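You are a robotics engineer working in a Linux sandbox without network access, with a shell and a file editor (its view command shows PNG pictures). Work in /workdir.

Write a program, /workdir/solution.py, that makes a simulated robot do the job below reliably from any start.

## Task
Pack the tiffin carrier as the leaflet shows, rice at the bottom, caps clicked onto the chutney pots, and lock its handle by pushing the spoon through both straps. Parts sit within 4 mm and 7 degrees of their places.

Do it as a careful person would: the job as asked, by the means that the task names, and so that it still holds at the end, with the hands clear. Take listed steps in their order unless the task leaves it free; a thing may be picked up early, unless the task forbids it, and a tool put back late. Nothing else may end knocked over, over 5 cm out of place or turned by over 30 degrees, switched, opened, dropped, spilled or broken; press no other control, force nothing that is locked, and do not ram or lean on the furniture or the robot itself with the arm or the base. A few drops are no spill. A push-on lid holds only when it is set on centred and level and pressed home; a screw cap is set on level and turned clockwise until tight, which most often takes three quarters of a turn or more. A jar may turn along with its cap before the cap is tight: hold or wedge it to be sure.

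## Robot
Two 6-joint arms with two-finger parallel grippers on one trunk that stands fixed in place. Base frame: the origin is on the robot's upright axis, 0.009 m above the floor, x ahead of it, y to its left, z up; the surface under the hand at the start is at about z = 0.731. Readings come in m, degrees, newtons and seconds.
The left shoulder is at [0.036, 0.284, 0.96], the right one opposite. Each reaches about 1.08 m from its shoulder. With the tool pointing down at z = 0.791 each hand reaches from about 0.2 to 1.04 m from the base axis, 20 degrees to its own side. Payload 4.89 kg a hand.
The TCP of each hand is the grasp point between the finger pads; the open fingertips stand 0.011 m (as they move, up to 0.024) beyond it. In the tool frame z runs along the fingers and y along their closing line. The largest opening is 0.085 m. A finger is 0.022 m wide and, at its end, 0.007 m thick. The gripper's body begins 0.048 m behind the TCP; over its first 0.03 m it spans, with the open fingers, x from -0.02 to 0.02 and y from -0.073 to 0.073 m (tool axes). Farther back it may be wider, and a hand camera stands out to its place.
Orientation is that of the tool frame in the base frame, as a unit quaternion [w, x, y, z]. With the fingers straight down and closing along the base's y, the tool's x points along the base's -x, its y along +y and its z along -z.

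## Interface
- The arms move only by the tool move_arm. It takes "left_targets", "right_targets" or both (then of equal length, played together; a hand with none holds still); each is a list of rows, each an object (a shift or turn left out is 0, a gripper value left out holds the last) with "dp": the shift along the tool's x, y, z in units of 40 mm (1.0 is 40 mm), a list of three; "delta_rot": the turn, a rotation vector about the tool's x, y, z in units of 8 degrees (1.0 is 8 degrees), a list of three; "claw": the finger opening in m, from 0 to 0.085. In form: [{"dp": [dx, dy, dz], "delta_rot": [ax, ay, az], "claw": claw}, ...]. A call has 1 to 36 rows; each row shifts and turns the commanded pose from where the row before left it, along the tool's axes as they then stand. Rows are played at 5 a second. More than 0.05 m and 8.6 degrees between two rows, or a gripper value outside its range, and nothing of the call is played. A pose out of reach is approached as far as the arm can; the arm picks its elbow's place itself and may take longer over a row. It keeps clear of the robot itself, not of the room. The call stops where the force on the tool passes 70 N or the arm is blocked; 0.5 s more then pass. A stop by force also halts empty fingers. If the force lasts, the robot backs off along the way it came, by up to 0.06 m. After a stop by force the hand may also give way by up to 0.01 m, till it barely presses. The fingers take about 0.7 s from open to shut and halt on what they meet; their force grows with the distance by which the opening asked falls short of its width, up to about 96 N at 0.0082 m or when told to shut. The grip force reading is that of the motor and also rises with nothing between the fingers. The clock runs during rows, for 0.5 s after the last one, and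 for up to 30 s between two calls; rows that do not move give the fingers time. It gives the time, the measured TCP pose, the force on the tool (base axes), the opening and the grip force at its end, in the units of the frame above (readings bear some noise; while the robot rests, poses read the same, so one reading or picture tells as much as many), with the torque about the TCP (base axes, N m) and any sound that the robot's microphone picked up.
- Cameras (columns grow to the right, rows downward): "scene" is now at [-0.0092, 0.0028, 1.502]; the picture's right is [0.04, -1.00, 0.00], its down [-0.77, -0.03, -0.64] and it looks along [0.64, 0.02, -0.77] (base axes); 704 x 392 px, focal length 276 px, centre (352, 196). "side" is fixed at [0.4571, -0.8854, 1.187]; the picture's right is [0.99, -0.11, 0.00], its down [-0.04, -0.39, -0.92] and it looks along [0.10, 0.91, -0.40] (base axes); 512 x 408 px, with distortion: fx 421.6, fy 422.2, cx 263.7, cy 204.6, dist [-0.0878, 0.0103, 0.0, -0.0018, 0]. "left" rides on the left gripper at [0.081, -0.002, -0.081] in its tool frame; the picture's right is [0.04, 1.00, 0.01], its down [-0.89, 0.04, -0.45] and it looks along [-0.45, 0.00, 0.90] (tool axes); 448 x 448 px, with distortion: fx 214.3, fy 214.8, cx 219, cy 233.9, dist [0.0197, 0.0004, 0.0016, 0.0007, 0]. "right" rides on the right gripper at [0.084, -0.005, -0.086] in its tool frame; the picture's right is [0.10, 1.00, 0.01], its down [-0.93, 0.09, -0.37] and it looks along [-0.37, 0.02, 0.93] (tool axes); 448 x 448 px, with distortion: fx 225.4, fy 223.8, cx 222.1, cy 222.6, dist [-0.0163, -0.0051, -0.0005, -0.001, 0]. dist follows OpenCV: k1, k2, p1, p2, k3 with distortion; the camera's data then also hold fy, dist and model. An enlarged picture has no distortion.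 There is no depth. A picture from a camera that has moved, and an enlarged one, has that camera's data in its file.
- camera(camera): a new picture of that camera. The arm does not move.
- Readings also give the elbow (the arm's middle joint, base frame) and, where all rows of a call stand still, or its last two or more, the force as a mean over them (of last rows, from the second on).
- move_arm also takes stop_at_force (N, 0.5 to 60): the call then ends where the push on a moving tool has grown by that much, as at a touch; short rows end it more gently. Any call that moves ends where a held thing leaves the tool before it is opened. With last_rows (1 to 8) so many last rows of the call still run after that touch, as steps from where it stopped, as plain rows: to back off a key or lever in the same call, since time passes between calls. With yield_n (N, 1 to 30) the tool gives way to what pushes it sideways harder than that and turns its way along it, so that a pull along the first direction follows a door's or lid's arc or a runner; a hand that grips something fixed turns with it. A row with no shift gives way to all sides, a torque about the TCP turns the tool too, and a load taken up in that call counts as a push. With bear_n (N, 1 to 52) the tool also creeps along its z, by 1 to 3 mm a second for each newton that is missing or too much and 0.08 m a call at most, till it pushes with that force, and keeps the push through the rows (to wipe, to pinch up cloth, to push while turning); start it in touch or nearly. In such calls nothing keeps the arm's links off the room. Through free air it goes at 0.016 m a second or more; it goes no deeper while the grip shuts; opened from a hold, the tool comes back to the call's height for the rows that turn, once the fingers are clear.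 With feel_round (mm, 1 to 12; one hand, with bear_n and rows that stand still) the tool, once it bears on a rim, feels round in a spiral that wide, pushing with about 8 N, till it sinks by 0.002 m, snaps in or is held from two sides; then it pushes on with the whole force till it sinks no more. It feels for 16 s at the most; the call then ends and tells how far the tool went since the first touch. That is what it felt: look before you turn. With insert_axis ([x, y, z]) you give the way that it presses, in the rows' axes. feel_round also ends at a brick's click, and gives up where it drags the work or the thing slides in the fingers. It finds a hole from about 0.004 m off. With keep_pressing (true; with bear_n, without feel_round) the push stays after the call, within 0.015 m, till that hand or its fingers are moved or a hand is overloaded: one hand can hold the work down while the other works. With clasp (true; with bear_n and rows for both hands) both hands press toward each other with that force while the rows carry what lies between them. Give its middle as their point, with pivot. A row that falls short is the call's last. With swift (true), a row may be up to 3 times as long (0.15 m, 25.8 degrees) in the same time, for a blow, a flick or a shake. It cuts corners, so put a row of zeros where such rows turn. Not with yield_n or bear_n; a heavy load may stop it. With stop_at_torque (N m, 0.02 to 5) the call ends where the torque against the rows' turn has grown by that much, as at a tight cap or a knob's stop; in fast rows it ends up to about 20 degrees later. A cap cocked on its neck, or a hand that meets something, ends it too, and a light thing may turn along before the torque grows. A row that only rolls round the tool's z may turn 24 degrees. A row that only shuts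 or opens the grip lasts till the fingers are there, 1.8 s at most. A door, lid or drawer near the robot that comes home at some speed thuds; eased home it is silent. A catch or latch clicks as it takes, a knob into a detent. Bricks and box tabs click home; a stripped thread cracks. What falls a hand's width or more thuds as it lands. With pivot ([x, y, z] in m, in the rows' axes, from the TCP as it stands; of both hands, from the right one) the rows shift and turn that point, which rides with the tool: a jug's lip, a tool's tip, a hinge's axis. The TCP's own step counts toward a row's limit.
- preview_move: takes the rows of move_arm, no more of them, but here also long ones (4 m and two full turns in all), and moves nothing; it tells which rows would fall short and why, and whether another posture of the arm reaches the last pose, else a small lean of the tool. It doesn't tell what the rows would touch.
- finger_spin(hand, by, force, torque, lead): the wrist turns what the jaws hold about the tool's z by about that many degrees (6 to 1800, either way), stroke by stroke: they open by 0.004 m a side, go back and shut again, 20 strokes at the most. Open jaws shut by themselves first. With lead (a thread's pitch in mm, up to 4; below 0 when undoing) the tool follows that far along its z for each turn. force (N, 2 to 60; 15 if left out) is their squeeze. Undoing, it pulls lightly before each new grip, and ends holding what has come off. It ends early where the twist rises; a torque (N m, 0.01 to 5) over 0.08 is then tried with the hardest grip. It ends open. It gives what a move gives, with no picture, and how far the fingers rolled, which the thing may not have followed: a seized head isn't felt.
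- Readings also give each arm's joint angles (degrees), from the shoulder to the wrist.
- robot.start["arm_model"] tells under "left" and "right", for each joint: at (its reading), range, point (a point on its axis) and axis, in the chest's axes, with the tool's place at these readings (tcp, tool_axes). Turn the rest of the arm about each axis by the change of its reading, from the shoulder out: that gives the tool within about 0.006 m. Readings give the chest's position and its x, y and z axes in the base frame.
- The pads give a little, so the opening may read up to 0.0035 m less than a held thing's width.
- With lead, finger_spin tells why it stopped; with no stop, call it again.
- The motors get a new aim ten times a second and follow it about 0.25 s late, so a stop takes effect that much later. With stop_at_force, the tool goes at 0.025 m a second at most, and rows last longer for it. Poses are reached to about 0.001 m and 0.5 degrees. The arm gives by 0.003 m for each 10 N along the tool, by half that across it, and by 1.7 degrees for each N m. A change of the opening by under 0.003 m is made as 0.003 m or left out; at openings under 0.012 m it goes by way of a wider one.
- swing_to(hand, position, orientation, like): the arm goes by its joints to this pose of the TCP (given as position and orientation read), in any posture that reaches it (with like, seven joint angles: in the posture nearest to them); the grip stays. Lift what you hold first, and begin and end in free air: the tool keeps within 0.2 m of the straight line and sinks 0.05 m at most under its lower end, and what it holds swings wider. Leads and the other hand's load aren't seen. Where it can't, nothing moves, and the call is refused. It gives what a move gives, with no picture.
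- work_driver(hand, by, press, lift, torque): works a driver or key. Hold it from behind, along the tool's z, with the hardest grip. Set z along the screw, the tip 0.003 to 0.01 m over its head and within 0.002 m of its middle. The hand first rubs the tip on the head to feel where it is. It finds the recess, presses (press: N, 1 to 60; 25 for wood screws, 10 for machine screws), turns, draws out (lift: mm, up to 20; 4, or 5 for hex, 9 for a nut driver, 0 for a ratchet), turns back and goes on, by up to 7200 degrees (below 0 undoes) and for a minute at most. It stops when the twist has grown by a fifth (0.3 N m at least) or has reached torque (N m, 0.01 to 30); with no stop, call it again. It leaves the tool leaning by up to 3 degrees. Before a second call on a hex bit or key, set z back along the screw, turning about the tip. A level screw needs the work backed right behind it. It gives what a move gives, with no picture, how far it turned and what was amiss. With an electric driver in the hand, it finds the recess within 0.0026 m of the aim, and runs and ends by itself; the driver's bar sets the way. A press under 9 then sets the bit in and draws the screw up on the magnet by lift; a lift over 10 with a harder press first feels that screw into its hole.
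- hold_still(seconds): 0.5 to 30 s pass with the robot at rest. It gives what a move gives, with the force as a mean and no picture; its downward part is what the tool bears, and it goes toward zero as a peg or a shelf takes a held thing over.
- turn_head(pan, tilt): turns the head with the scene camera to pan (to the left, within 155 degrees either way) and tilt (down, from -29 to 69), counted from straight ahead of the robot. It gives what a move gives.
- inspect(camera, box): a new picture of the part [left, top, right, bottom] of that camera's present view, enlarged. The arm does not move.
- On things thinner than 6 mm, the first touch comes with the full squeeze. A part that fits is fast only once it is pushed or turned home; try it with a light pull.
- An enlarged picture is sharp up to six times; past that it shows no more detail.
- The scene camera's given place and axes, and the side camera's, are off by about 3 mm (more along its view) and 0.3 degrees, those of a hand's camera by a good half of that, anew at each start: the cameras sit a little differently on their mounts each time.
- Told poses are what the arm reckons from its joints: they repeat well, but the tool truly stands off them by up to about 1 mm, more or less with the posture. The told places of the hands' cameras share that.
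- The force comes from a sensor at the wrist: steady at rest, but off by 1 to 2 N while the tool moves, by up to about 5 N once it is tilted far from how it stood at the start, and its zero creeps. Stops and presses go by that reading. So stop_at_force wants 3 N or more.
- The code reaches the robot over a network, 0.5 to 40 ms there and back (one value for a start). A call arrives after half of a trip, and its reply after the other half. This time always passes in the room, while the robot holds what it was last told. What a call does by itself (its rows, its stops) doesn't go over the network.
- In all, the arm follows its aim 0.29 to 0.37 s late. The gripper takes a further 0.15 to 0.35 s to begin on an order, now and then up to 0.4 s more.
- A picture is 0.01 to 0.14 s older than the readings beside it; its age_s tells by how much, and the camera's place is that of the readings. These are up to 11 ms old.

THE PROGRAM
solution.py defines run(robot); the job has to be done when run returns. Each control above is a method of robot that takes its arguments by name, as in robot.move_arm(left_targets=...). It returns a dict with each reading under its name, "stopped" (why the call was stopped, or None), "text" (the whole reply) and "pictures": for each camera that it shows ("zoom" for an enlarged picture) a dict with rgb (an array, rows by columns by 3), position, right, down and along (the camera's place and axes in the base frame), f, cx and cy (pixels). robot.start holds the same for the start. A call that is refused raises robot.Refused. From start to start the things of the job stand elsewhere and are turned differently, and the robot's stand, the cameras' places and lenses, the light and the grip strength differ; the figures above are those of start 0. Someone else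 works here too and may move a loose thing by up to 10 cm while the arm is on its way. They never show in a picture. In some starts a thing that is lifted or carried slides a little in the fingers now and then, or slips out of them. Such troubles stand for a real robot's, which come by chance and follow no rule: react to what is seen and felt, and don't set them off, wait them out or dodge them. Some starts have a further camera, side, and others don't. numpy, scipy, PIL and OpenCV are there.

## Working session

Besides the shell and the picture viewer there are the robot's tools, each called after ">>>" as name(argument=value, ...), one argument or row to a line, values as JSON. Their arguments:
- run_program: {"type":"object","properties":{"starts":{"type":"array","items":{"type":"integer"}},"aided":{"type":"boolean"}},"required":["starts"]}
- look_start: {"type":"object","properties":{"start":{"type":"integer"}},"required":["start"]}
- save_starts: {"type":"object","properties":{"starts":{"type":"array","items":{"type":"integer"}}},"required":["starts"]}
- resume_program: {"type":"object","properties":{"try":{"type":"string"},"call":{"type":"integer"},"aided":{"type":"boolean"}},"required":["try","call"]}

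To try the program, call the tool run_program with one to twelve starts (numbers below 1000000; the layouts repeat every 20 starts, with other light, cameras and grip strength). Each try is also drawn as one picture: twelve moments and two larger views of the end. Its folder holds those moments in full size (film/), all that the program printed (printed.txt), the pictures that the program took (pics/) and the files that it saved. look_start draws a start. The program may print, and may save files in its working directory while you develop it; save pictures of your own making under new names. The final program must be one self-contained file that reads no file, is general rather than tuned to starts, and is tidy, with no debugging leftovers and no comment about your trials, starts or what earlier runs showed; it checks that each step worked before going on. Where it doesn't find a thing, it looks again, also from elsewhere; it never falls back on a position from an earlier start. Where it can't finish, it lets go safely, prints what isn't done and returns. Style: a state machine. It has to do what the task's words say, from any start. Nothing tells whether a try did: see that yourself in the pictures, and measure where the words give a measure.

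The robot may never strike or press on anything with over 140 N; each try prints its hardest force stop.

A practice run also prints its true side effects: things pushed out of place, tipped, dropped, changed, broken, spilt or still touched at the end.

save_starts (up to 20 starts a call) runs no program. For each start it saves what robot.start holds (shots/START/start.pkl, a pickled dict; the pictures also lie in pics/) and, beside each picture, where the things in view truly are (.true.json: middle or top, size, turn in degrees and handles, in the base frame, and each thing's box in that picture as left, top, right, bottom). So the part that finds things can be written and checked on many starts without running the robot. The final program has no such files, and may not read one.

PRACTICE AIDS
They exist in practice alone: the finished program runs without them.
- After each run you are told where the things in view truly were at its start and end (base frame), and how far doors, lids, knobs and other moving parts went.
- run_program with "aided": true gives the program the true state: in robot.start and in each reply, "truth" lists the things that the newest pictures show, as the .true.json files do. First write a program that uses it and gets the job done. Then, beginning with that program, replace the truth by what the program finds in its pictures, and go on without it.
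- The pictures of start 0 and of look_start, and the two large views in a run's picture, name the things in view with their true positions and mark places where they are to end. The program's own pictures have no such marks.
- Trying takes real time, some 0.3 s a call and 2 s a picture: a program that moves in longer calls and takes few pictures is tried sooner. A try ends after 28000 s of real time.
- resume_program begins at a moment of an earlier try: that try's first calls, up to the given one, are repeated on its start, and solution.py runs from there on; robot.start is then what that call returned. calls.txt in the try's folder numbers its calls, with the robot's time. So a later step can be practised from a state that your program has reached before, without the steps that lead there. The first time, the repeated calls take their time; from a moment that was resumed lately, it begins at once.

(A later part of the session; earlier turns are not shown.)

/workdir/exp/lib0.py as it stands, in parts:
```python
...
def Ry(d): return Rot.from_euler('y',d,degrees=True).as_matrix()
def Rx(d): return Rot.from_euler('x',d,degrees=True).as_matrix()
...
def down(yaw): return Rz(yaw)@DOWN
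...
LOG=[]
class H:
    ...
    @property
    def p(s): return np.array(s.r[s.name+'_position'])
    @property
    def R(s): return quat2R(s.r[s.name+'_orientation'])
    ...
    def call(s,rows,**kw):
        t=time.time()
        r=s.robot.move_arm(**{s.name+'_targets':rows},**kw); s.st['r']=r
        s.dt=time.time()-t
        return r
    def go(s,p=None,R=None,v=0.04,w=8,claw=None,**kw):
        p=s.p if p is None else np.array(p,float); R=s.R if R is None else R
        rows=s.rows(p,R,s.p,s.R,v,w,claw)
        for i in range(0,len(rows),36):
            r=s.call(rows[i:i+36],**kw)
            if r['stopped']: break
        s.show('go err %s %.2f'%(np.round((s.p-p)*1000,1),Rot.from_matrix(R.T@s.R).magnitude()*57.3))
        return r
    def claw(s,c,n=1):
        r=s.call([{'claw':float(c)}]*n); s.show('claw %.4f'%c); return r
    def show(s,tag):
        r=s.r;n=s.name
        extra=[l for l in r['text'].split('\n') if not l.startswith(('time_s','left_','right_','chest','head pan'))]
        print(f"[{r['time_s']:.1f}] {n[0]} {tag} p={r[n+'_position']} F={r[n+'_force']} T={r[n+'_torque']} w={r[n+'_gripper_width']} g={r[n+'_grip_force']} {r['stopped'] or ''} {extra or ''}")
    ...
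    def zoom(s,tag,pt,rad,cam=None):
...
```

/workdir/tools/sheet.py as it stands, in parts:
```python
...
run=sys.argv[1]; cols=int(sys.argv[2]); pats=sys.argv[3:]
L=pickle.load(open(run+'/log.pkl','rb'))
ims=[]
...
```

View /workdir/tmp/a.png

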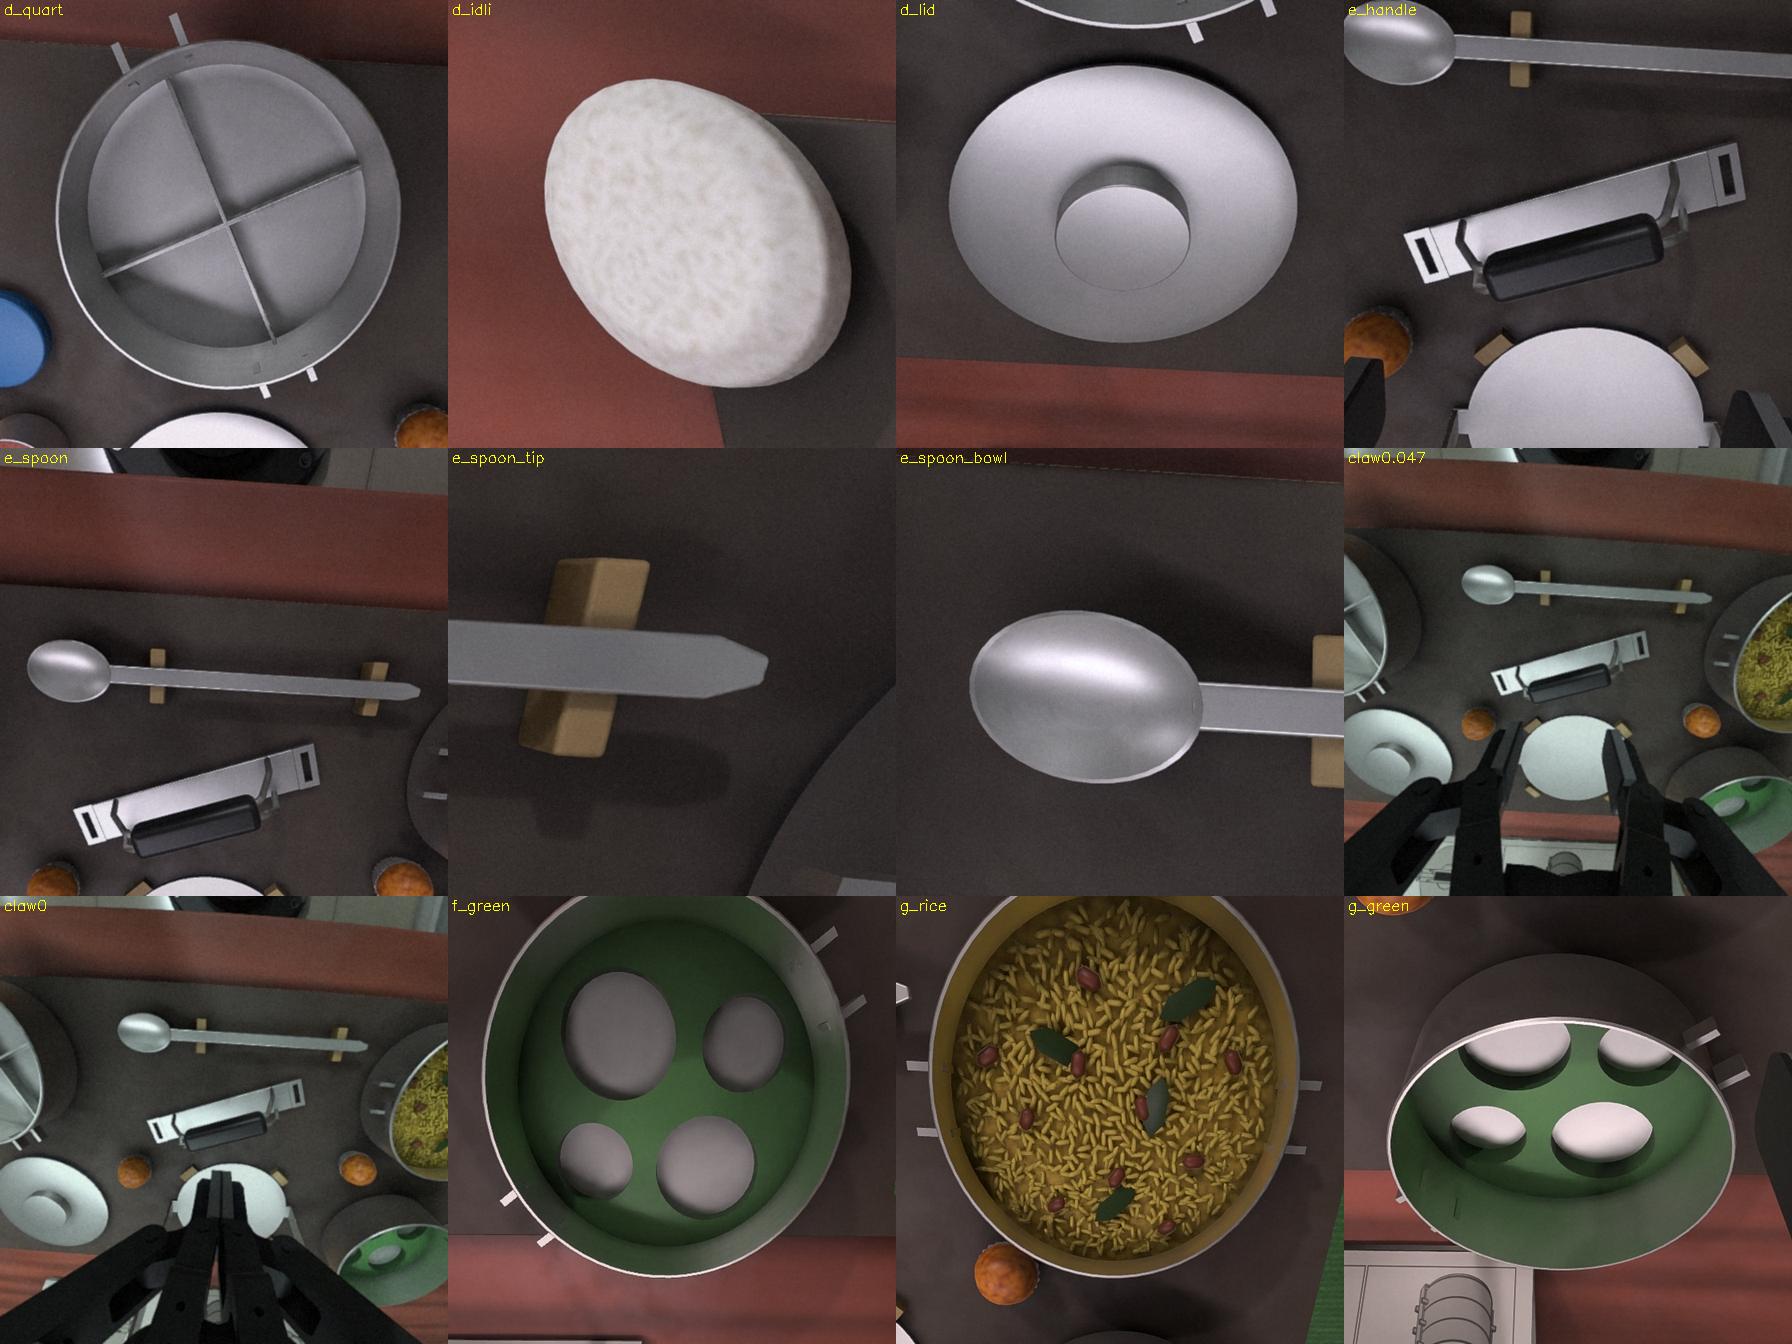

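```bash
cd /workdir; sed -i "s/if not l.startswith(('time_s','left_','right_','chest','head pan'))/if not l.startswith(('time_s','left_','right_','chest','head pan','left joints allow','right joints allow'))/" exp/lib0.py
cat >> exp/lib0.py <<'EOF'
def aim(h,pt,R,dist,direction=(-0.2,0,0.98)):
    cam=np.array([0.082,0,-0.083]); d=np.array(direction)/np.linalg.norm(direction)
    h.go(np.array(pt)-R@(cam+d*dist),R); h.call([{}]*2)
EOF
cat > exp/e2.py <<'EOF'
def main(robot,L,R):
    rice=np.array([0.543,0.198,0.775])
    for h,park in ((L,[0.5,0.45,1.05]),(R,[0.5,-0.35,1.05])):
        for k,(yaw,ty,tx,d) in enumerate([(0,0,0,0.28),(0,30,0,0.28),(0,-20,0,0.30),(0,0,25,0.3),(0,0,-25,0.3),(70,0,0,0.28),(-70,0,0,0.28),(-120 if h is L else 120,0,0,0.28),(0,0,0,0.2)]):
            if k==8: aim(h,rice,down(0),0.28)
            aim(h,rice,down(yaw)@Ry(ty)@Rx(tx),d)
            h.zoom(f'cal_{h.name}_{k}',rice,0.075)
        h.go(h.p+[0,0,0.1])
        fr=np.array([0.70,0.01,0.745])
        for k,(yaw,off) in enumerate([(0,[0.0,0,0.24]),(0,[0.08,0,0.24]),(40,[0,0,0.24]),(-40,[0,0,0.24])]):
            h.go(fr+off,down(yaw)); h.call([{}]*2)
            h.zoom(f'fr_{h.name}_{k}_base',fr,0.085)
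            h.zoom(f'fr_{h.name}_{k}_a',fr+[0,0.067,0.17],0.02)
            h.zoom(f'fr_{h.name}_{k}_b',fr+[0,-0.067,0.17],0.02)
        h.go(park,down(0))
    R.go([0.76,-0.06,1.0],down(0)); R.call([{}]*2)
    R.zoom('leaf1',[0.87,-0.10,0.78],0.07); R.zoom('leaf2',[0.87,0.03,0.78],0.06)
    R.go([0.5,-0.35,1.05],down(0))
    L.go([0.55,0.2,1.0],down(0),claw=0.05)
    R.go([0.55,-0.15,1.12],down(90)@Ry(-90)); R.call([{}]*2)
    R.zoom('grip1',L.p+[-0.03,0,0.06],0.1); LOG[-1]['other']=(L.p,L.R)
    L.go(R=down(-90)); L.call([{}]*2)
    R.zoom('grip2',L.p+[0,0,0.06],0.1); LOG[-1]['other']=(L.p,L.R)
    R.zoom('grip3',L.p+[0.04,0,0.02],0.05); LOG[-1]['other']=(L.p,L.R)
    L.claw(0.003)
    R.zoom('grip4',L.p+[0,0,0.06],0.1); LOG[-1]['other']=(L.p,L.R)
    L.go(R=down(0)); L.go(R=down(90),claw=0.05); L.call([{}]*2)
    R.zoom('grip5',L.p+[0,0,0.06],0.1); LOG[-1]['other']=(L.p,L.R)
EOF
cat exp/lib0.py exp/e2.py > solution.py
```

```text
(no output)
```

>>> run_program(
  starts=[0],
  aided=true,
)

```text
start 0: the program ran to its end; ended at 130 s after 123 calls; force stops 0; side effects: none; picture: runs/004_start0/film.png
truly, at the start (base frame, m): lemon rice tin middle [0.543, 0.198, 0.765], turned 90.0 degrees; quartered tiffin tin middle [0.547, -0.185, 0.765], turned 28.0 degrees; green lined tiffin tin middle [0.72, 0.209, 0.765], turned 128.0 degrees; small idli middle [0.508, -0.338, 0.753], turned -135.0 degrees; small idli middle [0.495, 0.426, 0.742], turned -145.0 degrees; small idli middle [0.628, 0.367, 0.753], turned -174.0 degrees; small idli middle [0.798, 0.386, 0.742], turned 47.0 degrees; chutney pot middle [0.68, 0.393, 0.756], turned 78.0 degrees; laddu middle [0.62, 0.148, 0.758], turned 24.0 degrees; chutney pot middle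 [0.681, -0.281, 0.756], turned -163.0 degrees; laddu middle [0.646, -0.071, 0.758], turned -7.0 degrees; tiffin lid middle [0.711, -0.173, 0.751], turned -32.0 degrees; tiffin carrier handle middle [0.578, 0.012, 0.77], turned -68.0 degrees; long locking spoon middle [0.511, 0.021, 0.755], turned -88.0 degrees; blue pot cap middle [0.616, -0.292, 0.748], turned 21.0 degrees; blue pot cap middle [0.802, -0.325, 0.744], turned -16.0 degrees
truly, at the end (base frame, m): lemon rice tin middle [0.543, 0.198, 0.765], turned 90.0 degrees; quartered tiffin tin middle [0.547, -0.185, 0.765], turned 28.0 degrees; green lined tiffin tin middle [0.72, 0.209, 0.765], turned 128.0 degrees; small idli middle [0.508, -0.338, 0.753], turned -135.0 degrees; small idli middle [0.495, 0.426, 0.742], turned -145.0 degrees; small idli middle [0.628, 0.367, 0.753], turned -174.0 degrees; small idli middle [0.798, 0.386, 0.742], turned 47.0 degrees; chutney pot middle [0.68, 0.393, 0.756], turned 78.0 degrees; laddu middle [0.62, 0.148, 0.758], turned 24.0 degrees; chutney pot middle [0.681, -0.281, 0.756], turned -163.0 degrees; laddu middle [0.646, -0.071, 0.758], turned -7.0 degrees; tiffin lid middle [0.711, -0.173, 0.751], turned -32.0 degrees; tiffin carrier handle middle [0.578, 0.012, 0.77], turned -68.0 degrees; long locking spoon middle [0.511, 0.021, 0.755], turned -88.0 degrees; blue pot cap middle [0.616, -0.292, 0.748], turned 21.0 degrees; blue pot cap middle [0.802, -0.325, 0.744], turned -16.0 degrees
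-0.22, -0.06] w=0.0853 g=0.0  
[69.6] r go err [-0.5  0.7 -0.6] 0.23 p=[0.5514, 0.2231, 0.9657] F=[0.1, -0.2, 0.7] T=[0.03, 0.01, -0.02] w=0.0853 g=0.0  
[74.9] r go err [ 0.5  0.1 -0.3] 0.17 p=[0.5524, 0.1737, 0.966] F=[0.5, 0.6, 0.3] T=[-0.1, 0.07, -0.03] w=0.0853 g=0.0  
[78.4] r go err [ 14.9 -30.2  -0.5] 106.16 p=[0.5449, 0.1903, 0.9658] F=[-0.4, -0.6, 0.2] T=[0.1, -0.08, -0.02] w=0.0853 g=0.0  ['right hand out of reach, approached as far as the arm can: row 9 (row 9: joint 6 at its end (1 is at the shoulder); short by 0.002 m and 6.0 degrees)']
[83.4] r go err [ 0.1  0.5 -0.1] 0.38 p=[0.5691, 0.1985, 0.9662] F=[-0.3, -0.1, 0.5] T=[0.01, -0.06, 0.0] w=0.0853 g=0.1  
[85.5] r go err [-0.2 -0.4 -0.4] 0.38 p=[0.5848, 0.1976, 0.8876] F=[-0.6, 0.3, 0.9] T=[-0.04, -0.1, -0.01] w=0.0853 g=0.1  
[87.8] r go err [0.1 0.1 0.6] 0.11 p=[0.585, 0.1977, 0.9883] F=[-0.5, 0.1, 0.3] T=[0.0, -0.09, -0.02] w=0.0853 g=0.0  
[89.6] r go err [ 0.8  0.8 -0.5] 0.46 p=[0.7008, 0.0108, 0.9845] F=[0.0, -0.3, 0.6] T=[0.06, -0.01, -0.02] w=0.0853 g=0.1  
[91.7] r go err [-0.4 -0.3  0.2] 0.47 p=[0.7796, 0.0097, 0.9852] F=[-0.4, -0.2, 1.1] T=[0.04, -0.1, -0.01] w=0.0853 g=0.1  
[94.7] r go err [ 0.5  0.3 -0.3] 0.16 p=[0.7005, 0.0103, 0.9847] F=[0.6, 0.2, 0.2] T=[-0.02, 0.1, -0.03] w=0.0853 g=0.0  
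[98.4] r go err [0.1 0.3 0.4] 0.20 p=[0.7001, 0.0103, 0.9854] F=[-0.3, -0.1, 0.9] T=[0.02, -0.05, -0.02] w=0.0853 g=0.0  
[102.4] r go err [-2.6  0.6 -1.7] 0.47 p=[0.4974, -0.3494, 1.0483] F=[0.3, -0.1, 0.6] T=[0.01, 0.05, -0.03] w=0.0853 g=0.0  
[105.1] r go err [ 0.6 -0.9 -0.8] 0.16 p=[0.7606, -0.0609, 0.9992] F=[-0.6, -0.6, 1.1] T=[0.11, -0.1, 0.0] w=0.0853 g=0.1  
[108.8] r go err [-0.7  0.7  2.5] 0.16 p=[0.4993, -0.3493, 1.0525] F=[0.1, 0.2, 0.3] T=[-0.01, 0.01, -0.03] w=0.0853 g=0.1  
[111.7] l go err [-0.1  2.   0.8] 0.32 p=[0.5499, 0.202, 1.0008] F=[0.1, 0.0, 0.2] T=[0.0, 0.0, 0.0] w=0.0505 g=0.0  
[115.6] r go err [ 0.7 -0.3  0. ] 1.04 p=[0.5507, -0.1503, 1.12] F=[-1.7, 1.4, 0.9] T=[0.1, -0.02, -0.11] w=0.0853 g=0.1  
[120.6] l go err [ 0.1 -1.2  0. ] 0.23 p=[0.5502, 0.2008, 1.0006] F=[0.5, -0.1, 0.0] T=[0.02, 0.06, -0.01] w=0.0505 g=0.1  
[123.1] l claw 0.0030 p=[0.5502, 0.2008, 1.0006] F=[0.4, 0.3, 0.2] T=[-0.05, 0.06, -0.01] w=0.0032 g=0.0  
[126.2] l go err [-0.2 -0.1 -0.3] 0.32 p=[0.55, 0.2007, 1.0003] F=[0.3, 0.4, 0.3] T=[-0.07, 0.03, 0.0] w=0.0032 g=0.0  
[129.2] l go err [0.1 0.  0.2] 0.36 p=[0.5501, 0.2007, 1.0005] F=[0.3, 0.0, 0.2] T=[0.0, 0.03, -0.01] w=0.0505 g=0.1
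```

```bash
cd /workdir; cat > tools/v.py <<'EOF'
import pickle,numpy as np,cv2,fnmatch
from scipy.spatial.transform import Rotation as Rot
np.set_printoptions(precision=4,suppress=True,linewidth=200)
def Rz(d): return Rot.from_euler('z',d,degrees=True).as_matrix()
class V:
    def __init__(s,e,cal=None):
        P=e['pic']; s.e=e; s.tag=e['tag']; s.rgb=P['rgb']; s.f,s.cx,s.cy=P['f'],P['cx'],P['cy']
        A=np.array([P['right'],P['down'],P['along']]).T; s.A0=Rot.from_matrix(A).as_matrix(); s.t0=np.array(P['position']); s.setcal(np.zeros(6) if cal is None else cal)
    def setcal(s,c): s.A=s.A0@Rot.from_rotvec(c[3:6]).as_matrix(); s.t=s.t0+s.A0@c[:3]
    def proj(s,X):
        q=(np.asarray(X)-s.t)@s.A; return q[...,:2]/q[...,2:]*s.f+[s.cx-.5,s.cy-.5]
    def ray(s,uv):
        uv=np.asarray(uv,float); d=np.concatenate([(uv-[s.cx-.5,s.cy-.5])/s.f,np.ones(uv.shape[:-1]+(1,))],-1)@s.A.T; return d/np.linalg.norm(d,axis=-1,keepdims=True)
    def onz(s,uv,z): d=s.ray(uv); return s.t+d*((z-s.t[2])/d[...,2:])
    def rect(s,o,ex,ey,xr,yr,ppm,grid=10,gamma=1.0):
        xs=np.arange(xr[0],xr[1],1/ppm); ys=np.arange(yr[0],yr[1],1/ppm)
        X=np.array(o)+(xs[None,:,None]*np.array(ex)+ys[:,None,None]*np.array(ey))/1000
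        uv=s.proj(X).astype(np.float32); im=cv2.remap(s.rgb,uv[...,0],uv[...,1],cv2.INTER_CUBIC)[...,::-1]
        im=np.ascontiguousarray((255*(im/255.)**gamma).astype(np.uint8)); ov=im.copy()
        if grid:
            for x in range(int(np.ceil(xr[0]/grid))*grid,int(xr[1]),grid):
                u=int(round((x-xr[0])*ppm)); cv2.line(ov,(u,0),(u,im.shape[0]),(0,255,255) if x else (0,0,255),1)
            for y in range(int(np.ceil(yr[0]/grid))*grid,int(yr[1]),grid):
                u=int(round((y-yr[0])*ppm)); cv2.line(ov,(0,u),(im.shape[1],u),(0,255,255) if y else (0,0,255),1)
            im=cv2.addWeighted(im,.75,ov,.25,0)
            for x in range(int(np.ceil(xr[0]/grid))*grid,int(xr[1]),grid): cv2.putText(im,str(x),(int((x-xr[0])*ppm)-8,10),0,.32,(0,255,0),1)
            for y in range(int(np.ceil(yr[0]/grid))*grid,int(yr[1]),grid): cv2.putText(im,str(y),(0,int((y-yr[0])*ppm)+3),0,.32,(0,255,0),1)
        return im
def load(run,pat='*',cal={}):
    return [V(e,cal.get(e['cam'])) for e in pickle.load(open(run+'/log.pkl','rb')) if fnmatch.fnmatch(e['tag'],pat)]
def sheet(ims,cols,out='tmp/a.png'):
    rows=[ims[i:i+cols] for i in range(0,len(ims),cols)]
    W=max(sum(i.shape[1] for i in r) for r in rows); Hh=sum(max(i.shape[0] for i in r) for r in rows)
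    M=np.zeros((Hh,W,3),np.uint8); y=0
    for r in rows:
        x=0
        for i in r: M[y:y+i.shape[0],x:x+i.shape[1]]=i if i.ndim==3 else i[...,None]; x+=i.shape[1]
        y+=max(i.shape[0] for i in r)
    cv2.imwrite(out,M)
def tri(obs):
    A=np.zeros((3,3));b=np.zeros(3)
    for v,uv in obs:
        d=v.ray(uv); M=np.eye(3)-np.outer(d,d); A+=M; b+=M@v.t
    return np.linalg.solve(A,b)
EOF
cat > tmp/ba.py <<'EOF'
import sys; sys.path.insert(0,'tools')
from v import *
from scipy.optimize import least_squares
import time
cal={}
for hand in ('left','right'):
    vs=load('runs/004_start0',f'cal_{hand}_*')
    c=np.array([0.543,0.198,0.772]); ppm=3
    ims=[cv2.cvtColor(v.rect(c,[1,0,0],[0,1,0],(-55,55),(-55,55),ppm,0),cv2.COLOR_BGR2GRAY) for v in vs]
    mask=np.zeros_like(ims[0]); cv2.circle(mask,(165,165),140,255,-1)
    p0=cv2.goodFeaturesToTrack(ims[0],80,0.01,15,mask=mask)
    obs=[];good=np.ones(len(p0),bool)
    for v,im in zip(vs,ims):
        sh,_=cv2.phaseCorrelate(ims[0].astype('f4'),im.astype('f4'),cv2.createHanningWindow(im.shape,cv2.CV_32F))
        p1,st,err=cv2.calcOpticalFlowPyrLK(ims[0],im,p0,(p0+np.float32(sh)).copy(),winSize=(21,21),maxLevel=1,flags=cv2.OPTFLOW_USE_INITIAL_FLOW)
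        good&=(st[:,0]>0)&(err[:,0]<14)
        X=np.c_[(p1[:,0]/ppm-55)/1000,np.zeros(len(p1))]+c
        obs.append(v.proj(X))
    obs=np.array(obs)[:,good]; print(good.sum())
    def res(x,ret=False):
        A=0;b=0;Ms=[]
        for v,o in zip(vs,obs):
            v.setcal(x); d=v.ray(o); M=np.eye(3)-d[:,:,None]*d[:,None,:]; A=A+M; b=b+M@v.t; Ms.append(M)
        X=np.linalg.solve(A,b[...,None])[...,0]
        r=np.array([np.einsum('nij,nj->ni',M,X-v.t) for M,v in zip(Ms,vs)])*1000
        if ret: return X,r
        return np.r_[r.ravel()/np.sqrt(len(X))/0.2,x[:3]/0.002,x[3:]/0.003]
    s=least_squares(res,np.zeros(6),x_scale=1e-3); X,r=res(s.x,True)
    print(hand,s.x[:3]*1000,np.degrees(s.x[3:]),'sd',np.sqrt(np.diag(np.linalg.inv(s.jac.T@s.jac)))*1000); print(np.c_[r.mean(1),r.std(1)].round(2)); print(X.mean(0),X[:,2].min(),X[:,2].max())
    cal[hand]=s.x
pickle.dump(cal,open('tmp/cal0.pkl','wb'))
ims=[]
for v in load('runs/004_start0','grip[124]',cal):
    p,R=v.e['other']
    ex=R[:,0] if v.tag=='grip1' else R[:,1]
    ims.append(v.rect(p,ex,R[:,2],(-50,130) if v.tag=='grip1' else (-80,80),(-150,30),3,gamma=.5))
sheet(ims,3)
EOF
python3 tmp/ba.py
```

```text
36
left [2.934  2.1003 1.5566] [-0.0969  0.0049 -0.0038] sd [0.5019 0.6852 1.7239 1.7684 1.8779 2.9086]
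[[-0.02 -0.16 -0.    0.02  0.03  0.01]
 [ 0.02  0.19 -0.01  0.05  0.07  0.03]
 [-0.21  0.08 -0.12  0.04  0.05  0.02]
 [-0.23 -0.21  0.06  0.05  0.04  0.04]
 [ 0.23 -0.    0.05  0.06  0.05  0.04]
 [ 0.19  0.15  0.04  0.03  0.04  0.02]
 [ 0.08  0.03 -0.    0.03  0.03  0.01]
 [ 0.01 -0.15  0.03  0.03  0.04  0.02]
 [-0.08  0.07 -0.04  0.1   0.1   0.03]]
[0.543  0.1944 0.7744] 0.7735251013156497 0.7750521826322174
1
right [-1.3381 -0.8569  1.9158] [ 0.0668 -0.064   0.0124] sd [0.4958 0.5044 1.6888 1.8688 1.7535 2.8582]
[[ 0.06  0.05  0.02  0.    0.    0.  ]
 [-0.16  0.26  0.    0.    0.    0.  ]
 [-0.05 -0.1  -0.04  0.    0.    0.  ]
 [ 0.01 -0.14  0.05  0.    0.    0.  ]
 [ 0.06 -0.13 -0.04  0.    0.    0.  ]
 [-0.2   0.17 -0.    0.    0.    0.  ]
 [ 0.05 -0.17  0.04  0.    0.    0.  ]
 [ 0.16  0.21 -0.05  0.    0.    0.  ]
 [ 0.07 -0.15  0.02  0.    0.    0.  ]]
[0.5838 0.2015 0.7747] 0.77467234071838 0.77467234071838
```

View /workdir/tmp/a.png

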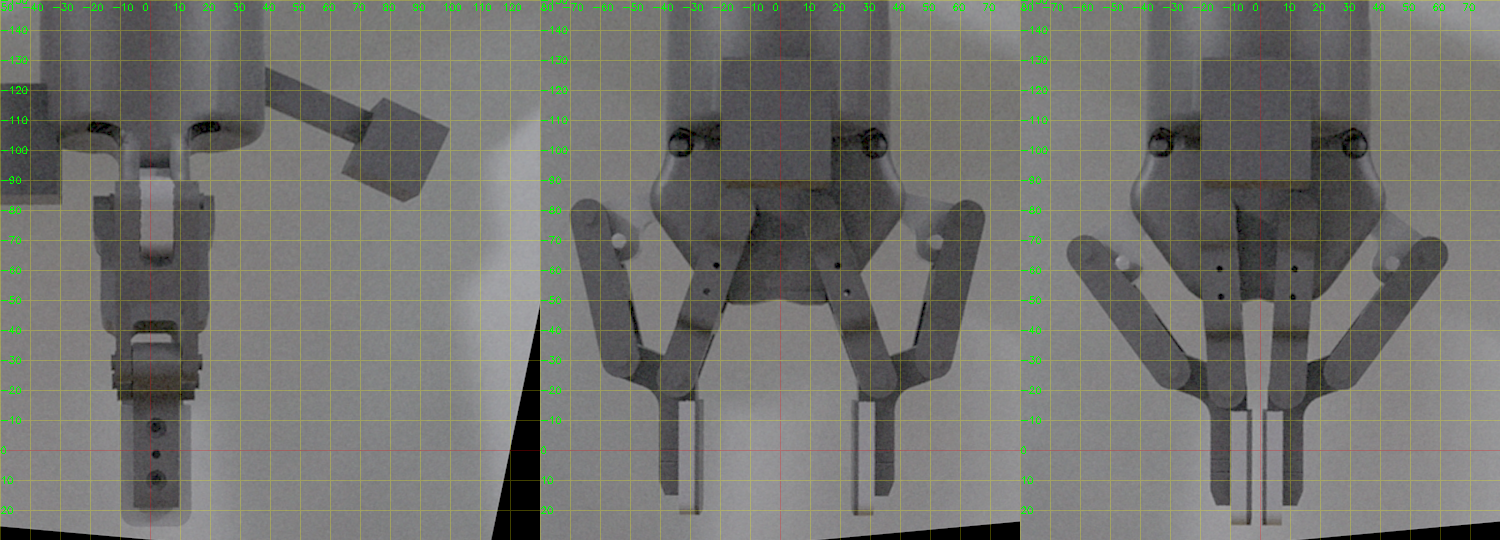

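```bash
cd /workdir; cat > tmp/m.py <<'EOF'
import sys; sys.path.insert(0,'tools')
from v import *
cal=pickle.load(open('tmp/cal0.pkl','rb'))
ims=[]
for v in load('runs/004_start0','fr_*_1_base',cal):
    ims.append(v.rect([0.70,0.01,0.744],[0,1,0],[1,0,0],(-70,100),(-60,80),4.5))
vs=load('runs/004_start0','fr_left_[012]_[ab]',cal)
sheet(ims,2)
sheet([cv2.resize(v.rgb[...,::-1],None,fx=.75,fy=.75,interpolation=cv2.INTER_AREA) for v in vs+load('runs/004_start0','leaf*',cal)],4,'tmp/b.png')
EOF
python3 tmp/m.py
```

```text
(no output)
```

View /workdir/tmp/a.png

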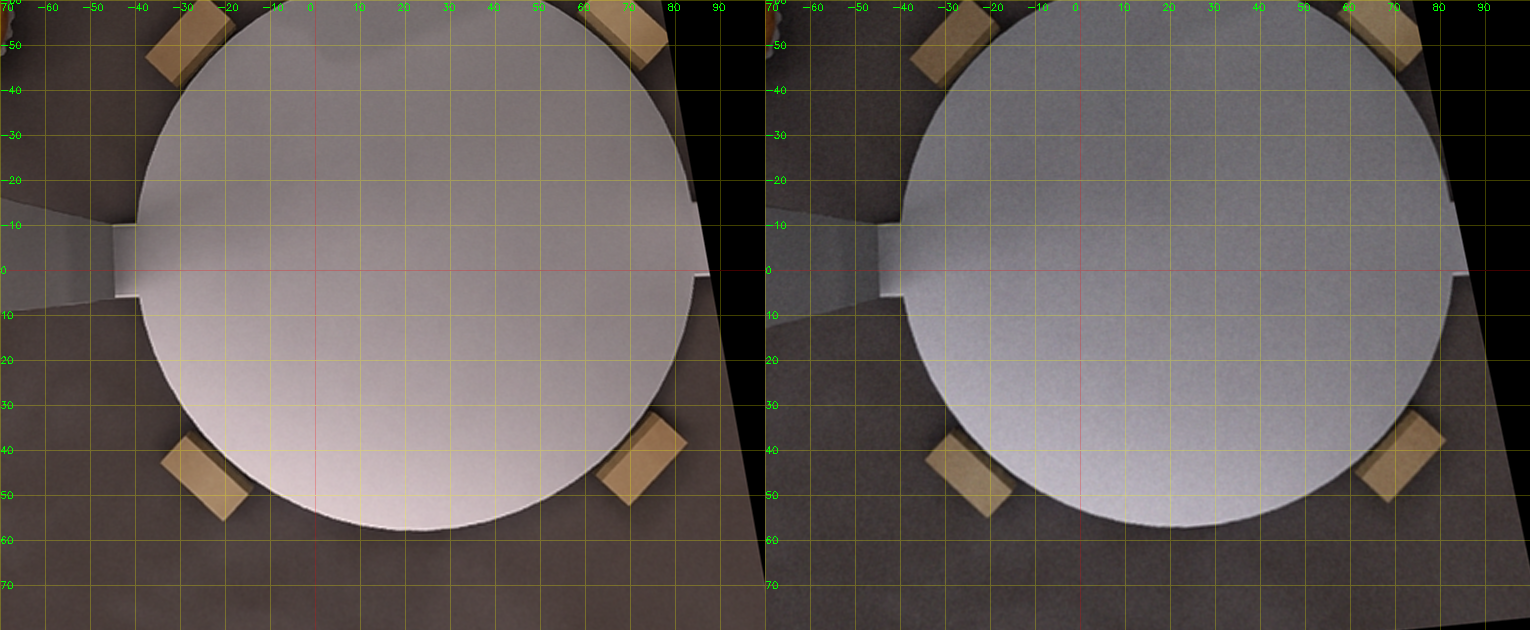

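View /workdir/tmp/b.png

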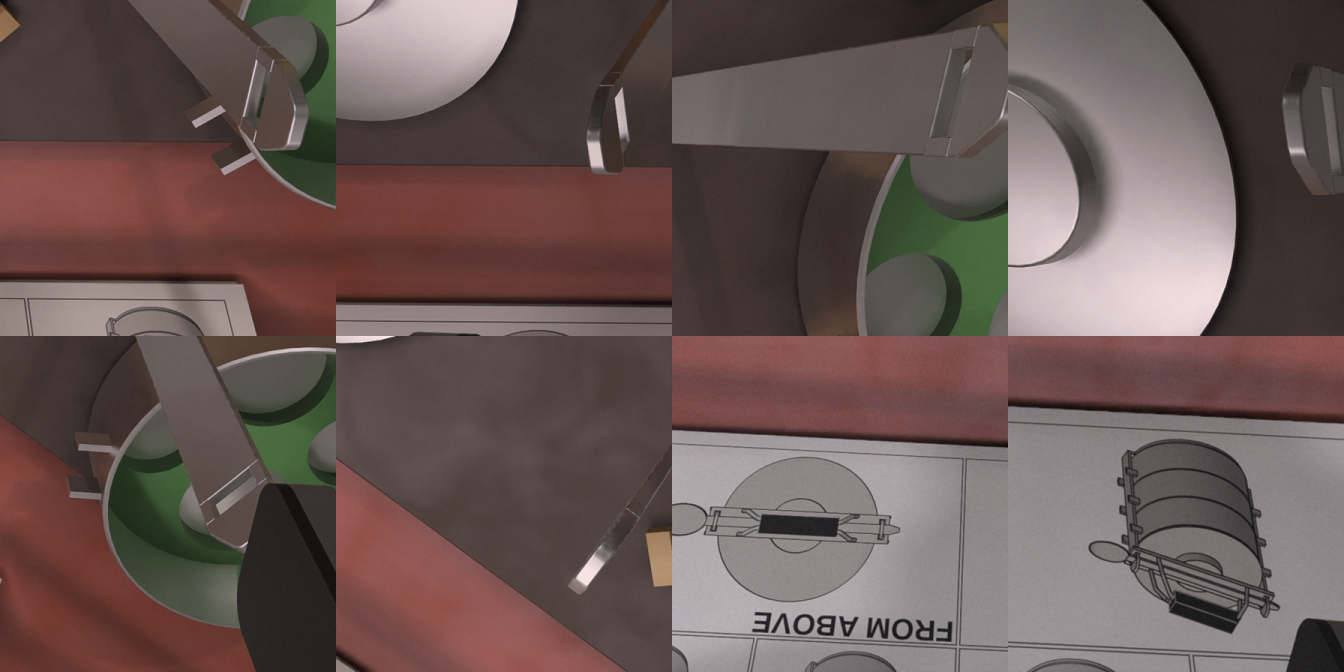

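```bash
cd /workdir; python3 - <<'EOF'
import re
s=open('tools/v.py').read()
s=s.replace("s.t=s.t0+s.A0@c[:3]","s.t=s.t0+s.A0@c[:3]; s.f=s.e['pic']['f']*(1+(c[6] if len(c)>6 else 0))*np.array([1,1+(c[7] if len(c)>7 else 0)]); s.k=c[8] if len(c)>8 else 0")
s=s.replace("return q[...,:2]/q[...,2:]*s.f+","n=q[...,:2]/q[...,2:]; return n*(1+s.k*(n*n).sum(-1,keepdims=True))*s.f+")
s=s.replace("d=np.concatenate([(uv-[s.cx-.5,s.cy-.5])/s.f,","n=(uv-[s.cx-.5,s.cy-.5])/s.f; d=np.concatenate([n/(1+s.k*(n*n).sum(-1,keepdims=True)),")
open('tools/v.py','w').write(s)
EOF
cat > tmp/ba.py <<'EOF'
import sys; sys.path.insert(0,'tools')
from v import *
from scipy.optimize import least_squares
cal={}
def norm(im):
    g=im.astype('f4'); g=g-cv2.GaussianBlur(g,(0,0),8); g=cv2.GaussianBlur(g,(0,0),1); g/=np.sqrt(cv2.GaussianBlur(g*g,(0,0),15))+1; return np.clip(128+40*g,0,255).astype('u1')
for hand in ('left','right'):
    vs=load('runs/004_start0',f'cal_{hand}_*')
    c=np.array([0.543,0.198,0.775]); ppm=3
    ims=[norm(cv2.cvtColor(v.rect(c,[1,0,0],[0,1,0],(-65,65),(-65,65),ppm,0),cv2.COLOR_BGR2GRAY)) for v in vs]
    mask=np.zeros_like(ims[0]); cv2.circle(mask,(195,195),150,255,-1)
    p0=cv2.goodFeaturesToTrack(ims[0],120,0.01,15,mask=mask)
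    obs=[];good=np.ones(len(p0),bool)
    for v,im in zip(vs,ims):
        sh,_=cv2.phaseCorrelate(ims[0].astype('f4'),im.astype('f4'),cv2.createHanningWindow(im.shape,cv2.CV_32F))
        p1,st,err=cv2.calcOpticalFlowPyrLK(ims[0],im,p0,(p0+np.float32(sh)).copy(),winSize=(21,21),maxLevel=1,flags=cv2.OPTFLOW_USE_INITIAL_FLOW)
        good&=(st[:,0]>0)&(err[:,0]<16)
        X=np.c_[(p1[:,0]/ppm-65)/1000,np.zeros(len(p1))]+c
        obs.append(v.proj(X))
    obs=np.array(obs)[:,good]; print(good.sum())
    for n in (6,7,8,9):
      def res(x,ret=False):
        A=0;b=0;Ms=[]
        for v,o in zip(vs,obs):
            v.setcal(x); d=v.ray(o); M=np.eye(3)-d[:,:,None]*d[:,None,:]; A=A+M; b=b+M@v.t; Ms.append(M)
        X=np.linalg.solve(A,b[...,None])[...,0]
        r=np.array([np.einsum('nij,nj->ni',M,X-v.t) for M,v in zip(Ms,vs)])*1000
        if ret: return X,r
        m=r.mean(1,keepdims=True)
        return np.r_[(r-m).ravel()/0.15,m.ravel()/0.25,x/np.array([.002]*3+[.003]*3+[.01,.005,.01])[:n]]
      s=least_squares(res,np.zeros(n),x_scale=1e-3); X,r=res(s.x,True)
      print(hand,(s.x*1000).round(2),'sd',(np.sqrt(np.diag(np.linalg.inv(s.jac.T@s.jac)))*1000).round(1), 'mean',r.mean(1).std().round(3),'sd',r.std(1).mean().round(4),X.mean(0))
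      if n==7: cal[hand]=s.x
pickle.dump(cal,open('tmp/cal0.pkl','wb'))
EOF
python3 tmp/ba.py; cat runs/004_start0/pics/00[3-5]_*.json
```

```text
99
left [ 2.94  1.35  4.32 -1.61  0.58 -1.87] sd [0.2 0.2 0.3 0.6 0.8 1.6] mean 0.117 sd 0.032 [0.5464 0.2    0.7743]
left [ 2.94  1.35  4.32 -1.26  0.6  -1.9   1.52] sd [0.2 0.2 0.3 0.9 0.8 1.6 2.6] mean 0.117 sd 0.0319 [0.5464 0.2    0.7743]
left [ 2.94  1.33  4.31 -1.2   0.6  -1.9   1.86  0.09] sd [0.2 0.2 0.3 0.9 0.8 1.6 3.1 0.4] mean 0.117 sd 0.0319 [0.5464 0.2    0.7743]
left [ 2.94  1.33  4.26 -0.6   0.63 -1.9   4.43 -0.26  3.53] sd [0.2 0.2 0.3 1.2 0.8 1.6 4.5 0.6 4.5] mean 0.116 sd 0.0318 [0.5464 0.2    0.7743]
92
right [-1.78 -1.12  0.57 -0.28  0.49  0.38] sd [0.2 0.2 0.4 0.7 0.9 1.9] mean 0.099 sd 0.0331 [0.5433 0.1947 0.7744]
right [-1.77 -1.14  0.58  0.19  0.49  0.43  3.73] sd [0.2 0.2 0.4 0.8 0.9 1.9 3.7] mean 0.094 sd 0.0329 [0.5433 0.1947 0.7744]
right [-1.77 -1.15  0.58  0.17  0.48  0.46  3.87  0.07] sd [0.2 0.2 0.4 0.8 0.9 1.9 3.8 0.4] mean 0.093 sd 0.0329 [0.5433 0.1947 0.7744]
right [-1.76 -1.07  0.45  0.88  0.47  0.4   7.39 -0.38  9.37] sd [0.2 0.2 0.4 1.  0.9 1.9 4.6 0.5 6.5] mean 0.088 sd 0.0325 [0.5433 0.1947 0.7744]
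{"position": [0.4866, 0.1956, 1.0485], "right": [-0.0378, 0.9992, -0.014], "down": [0.8945, 0.0401, 0.4452], "along": [0.4453, 0.0043, -0.8954], "f": 214.3, "cx": 219.0, "cy": 233.9, "fy": 214.8, "dist": [0.0197, 0.0004, 0.0016, 0.0007, 0], "model": "radial", "age_s": 0.122}{"position": [0.4866, 0.1956, 1.0485], "right": [-0.0378, 0.9992, -0.014], "down": [0.8945, 0.0401, 0.4452], "along": [0.4453, 0.0043, -0.8954], "f": 807.8, "cx": 210.9, "cy": 435.3, "age_s": 0.109}
```

```bash
cd /workdir; sed -i 's/for n in (6,7,8,9)/for n in (6,)/; s/if n==7/if n==6/' tmp/ba.py; python3 tmp/ba.py >/dev/null; cat > tmp/m.py <<'EOF'
import sys; sys.path.insert(0,'tools')
from v import *
cal=pickle.load(open('tmp/cal0.pkl','rb'))
def g(t): return load('runs/003_start0',t,cal)[0]
def top(v,c,yaw,xr,yr,ppm,**k): R=Rz(yaw); return v.rect(c,R[:,0],-R[:,1],xr,yr,ppm,**k)
ims=[top(g('f_green'),[0.72,0.209,0.789],128,(-80,80),(-70,70),4.5),top(g('f_green'),[0.72,0.209,0.753],128,(-80,80),(-70,70),4.5),
top(g('e_handle'),[0.578,0.012,0.745],112,(-80,80),(-20,20),9),np.zeros((1,1,3),'u1'),top(g('e_spoon'),[0.511,0.021,0.7545],92,(-105,105),(-20,20),7)]
sheet(ims,2)
EOF
python3 tmp/m.py
```

```text
(no output)
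```

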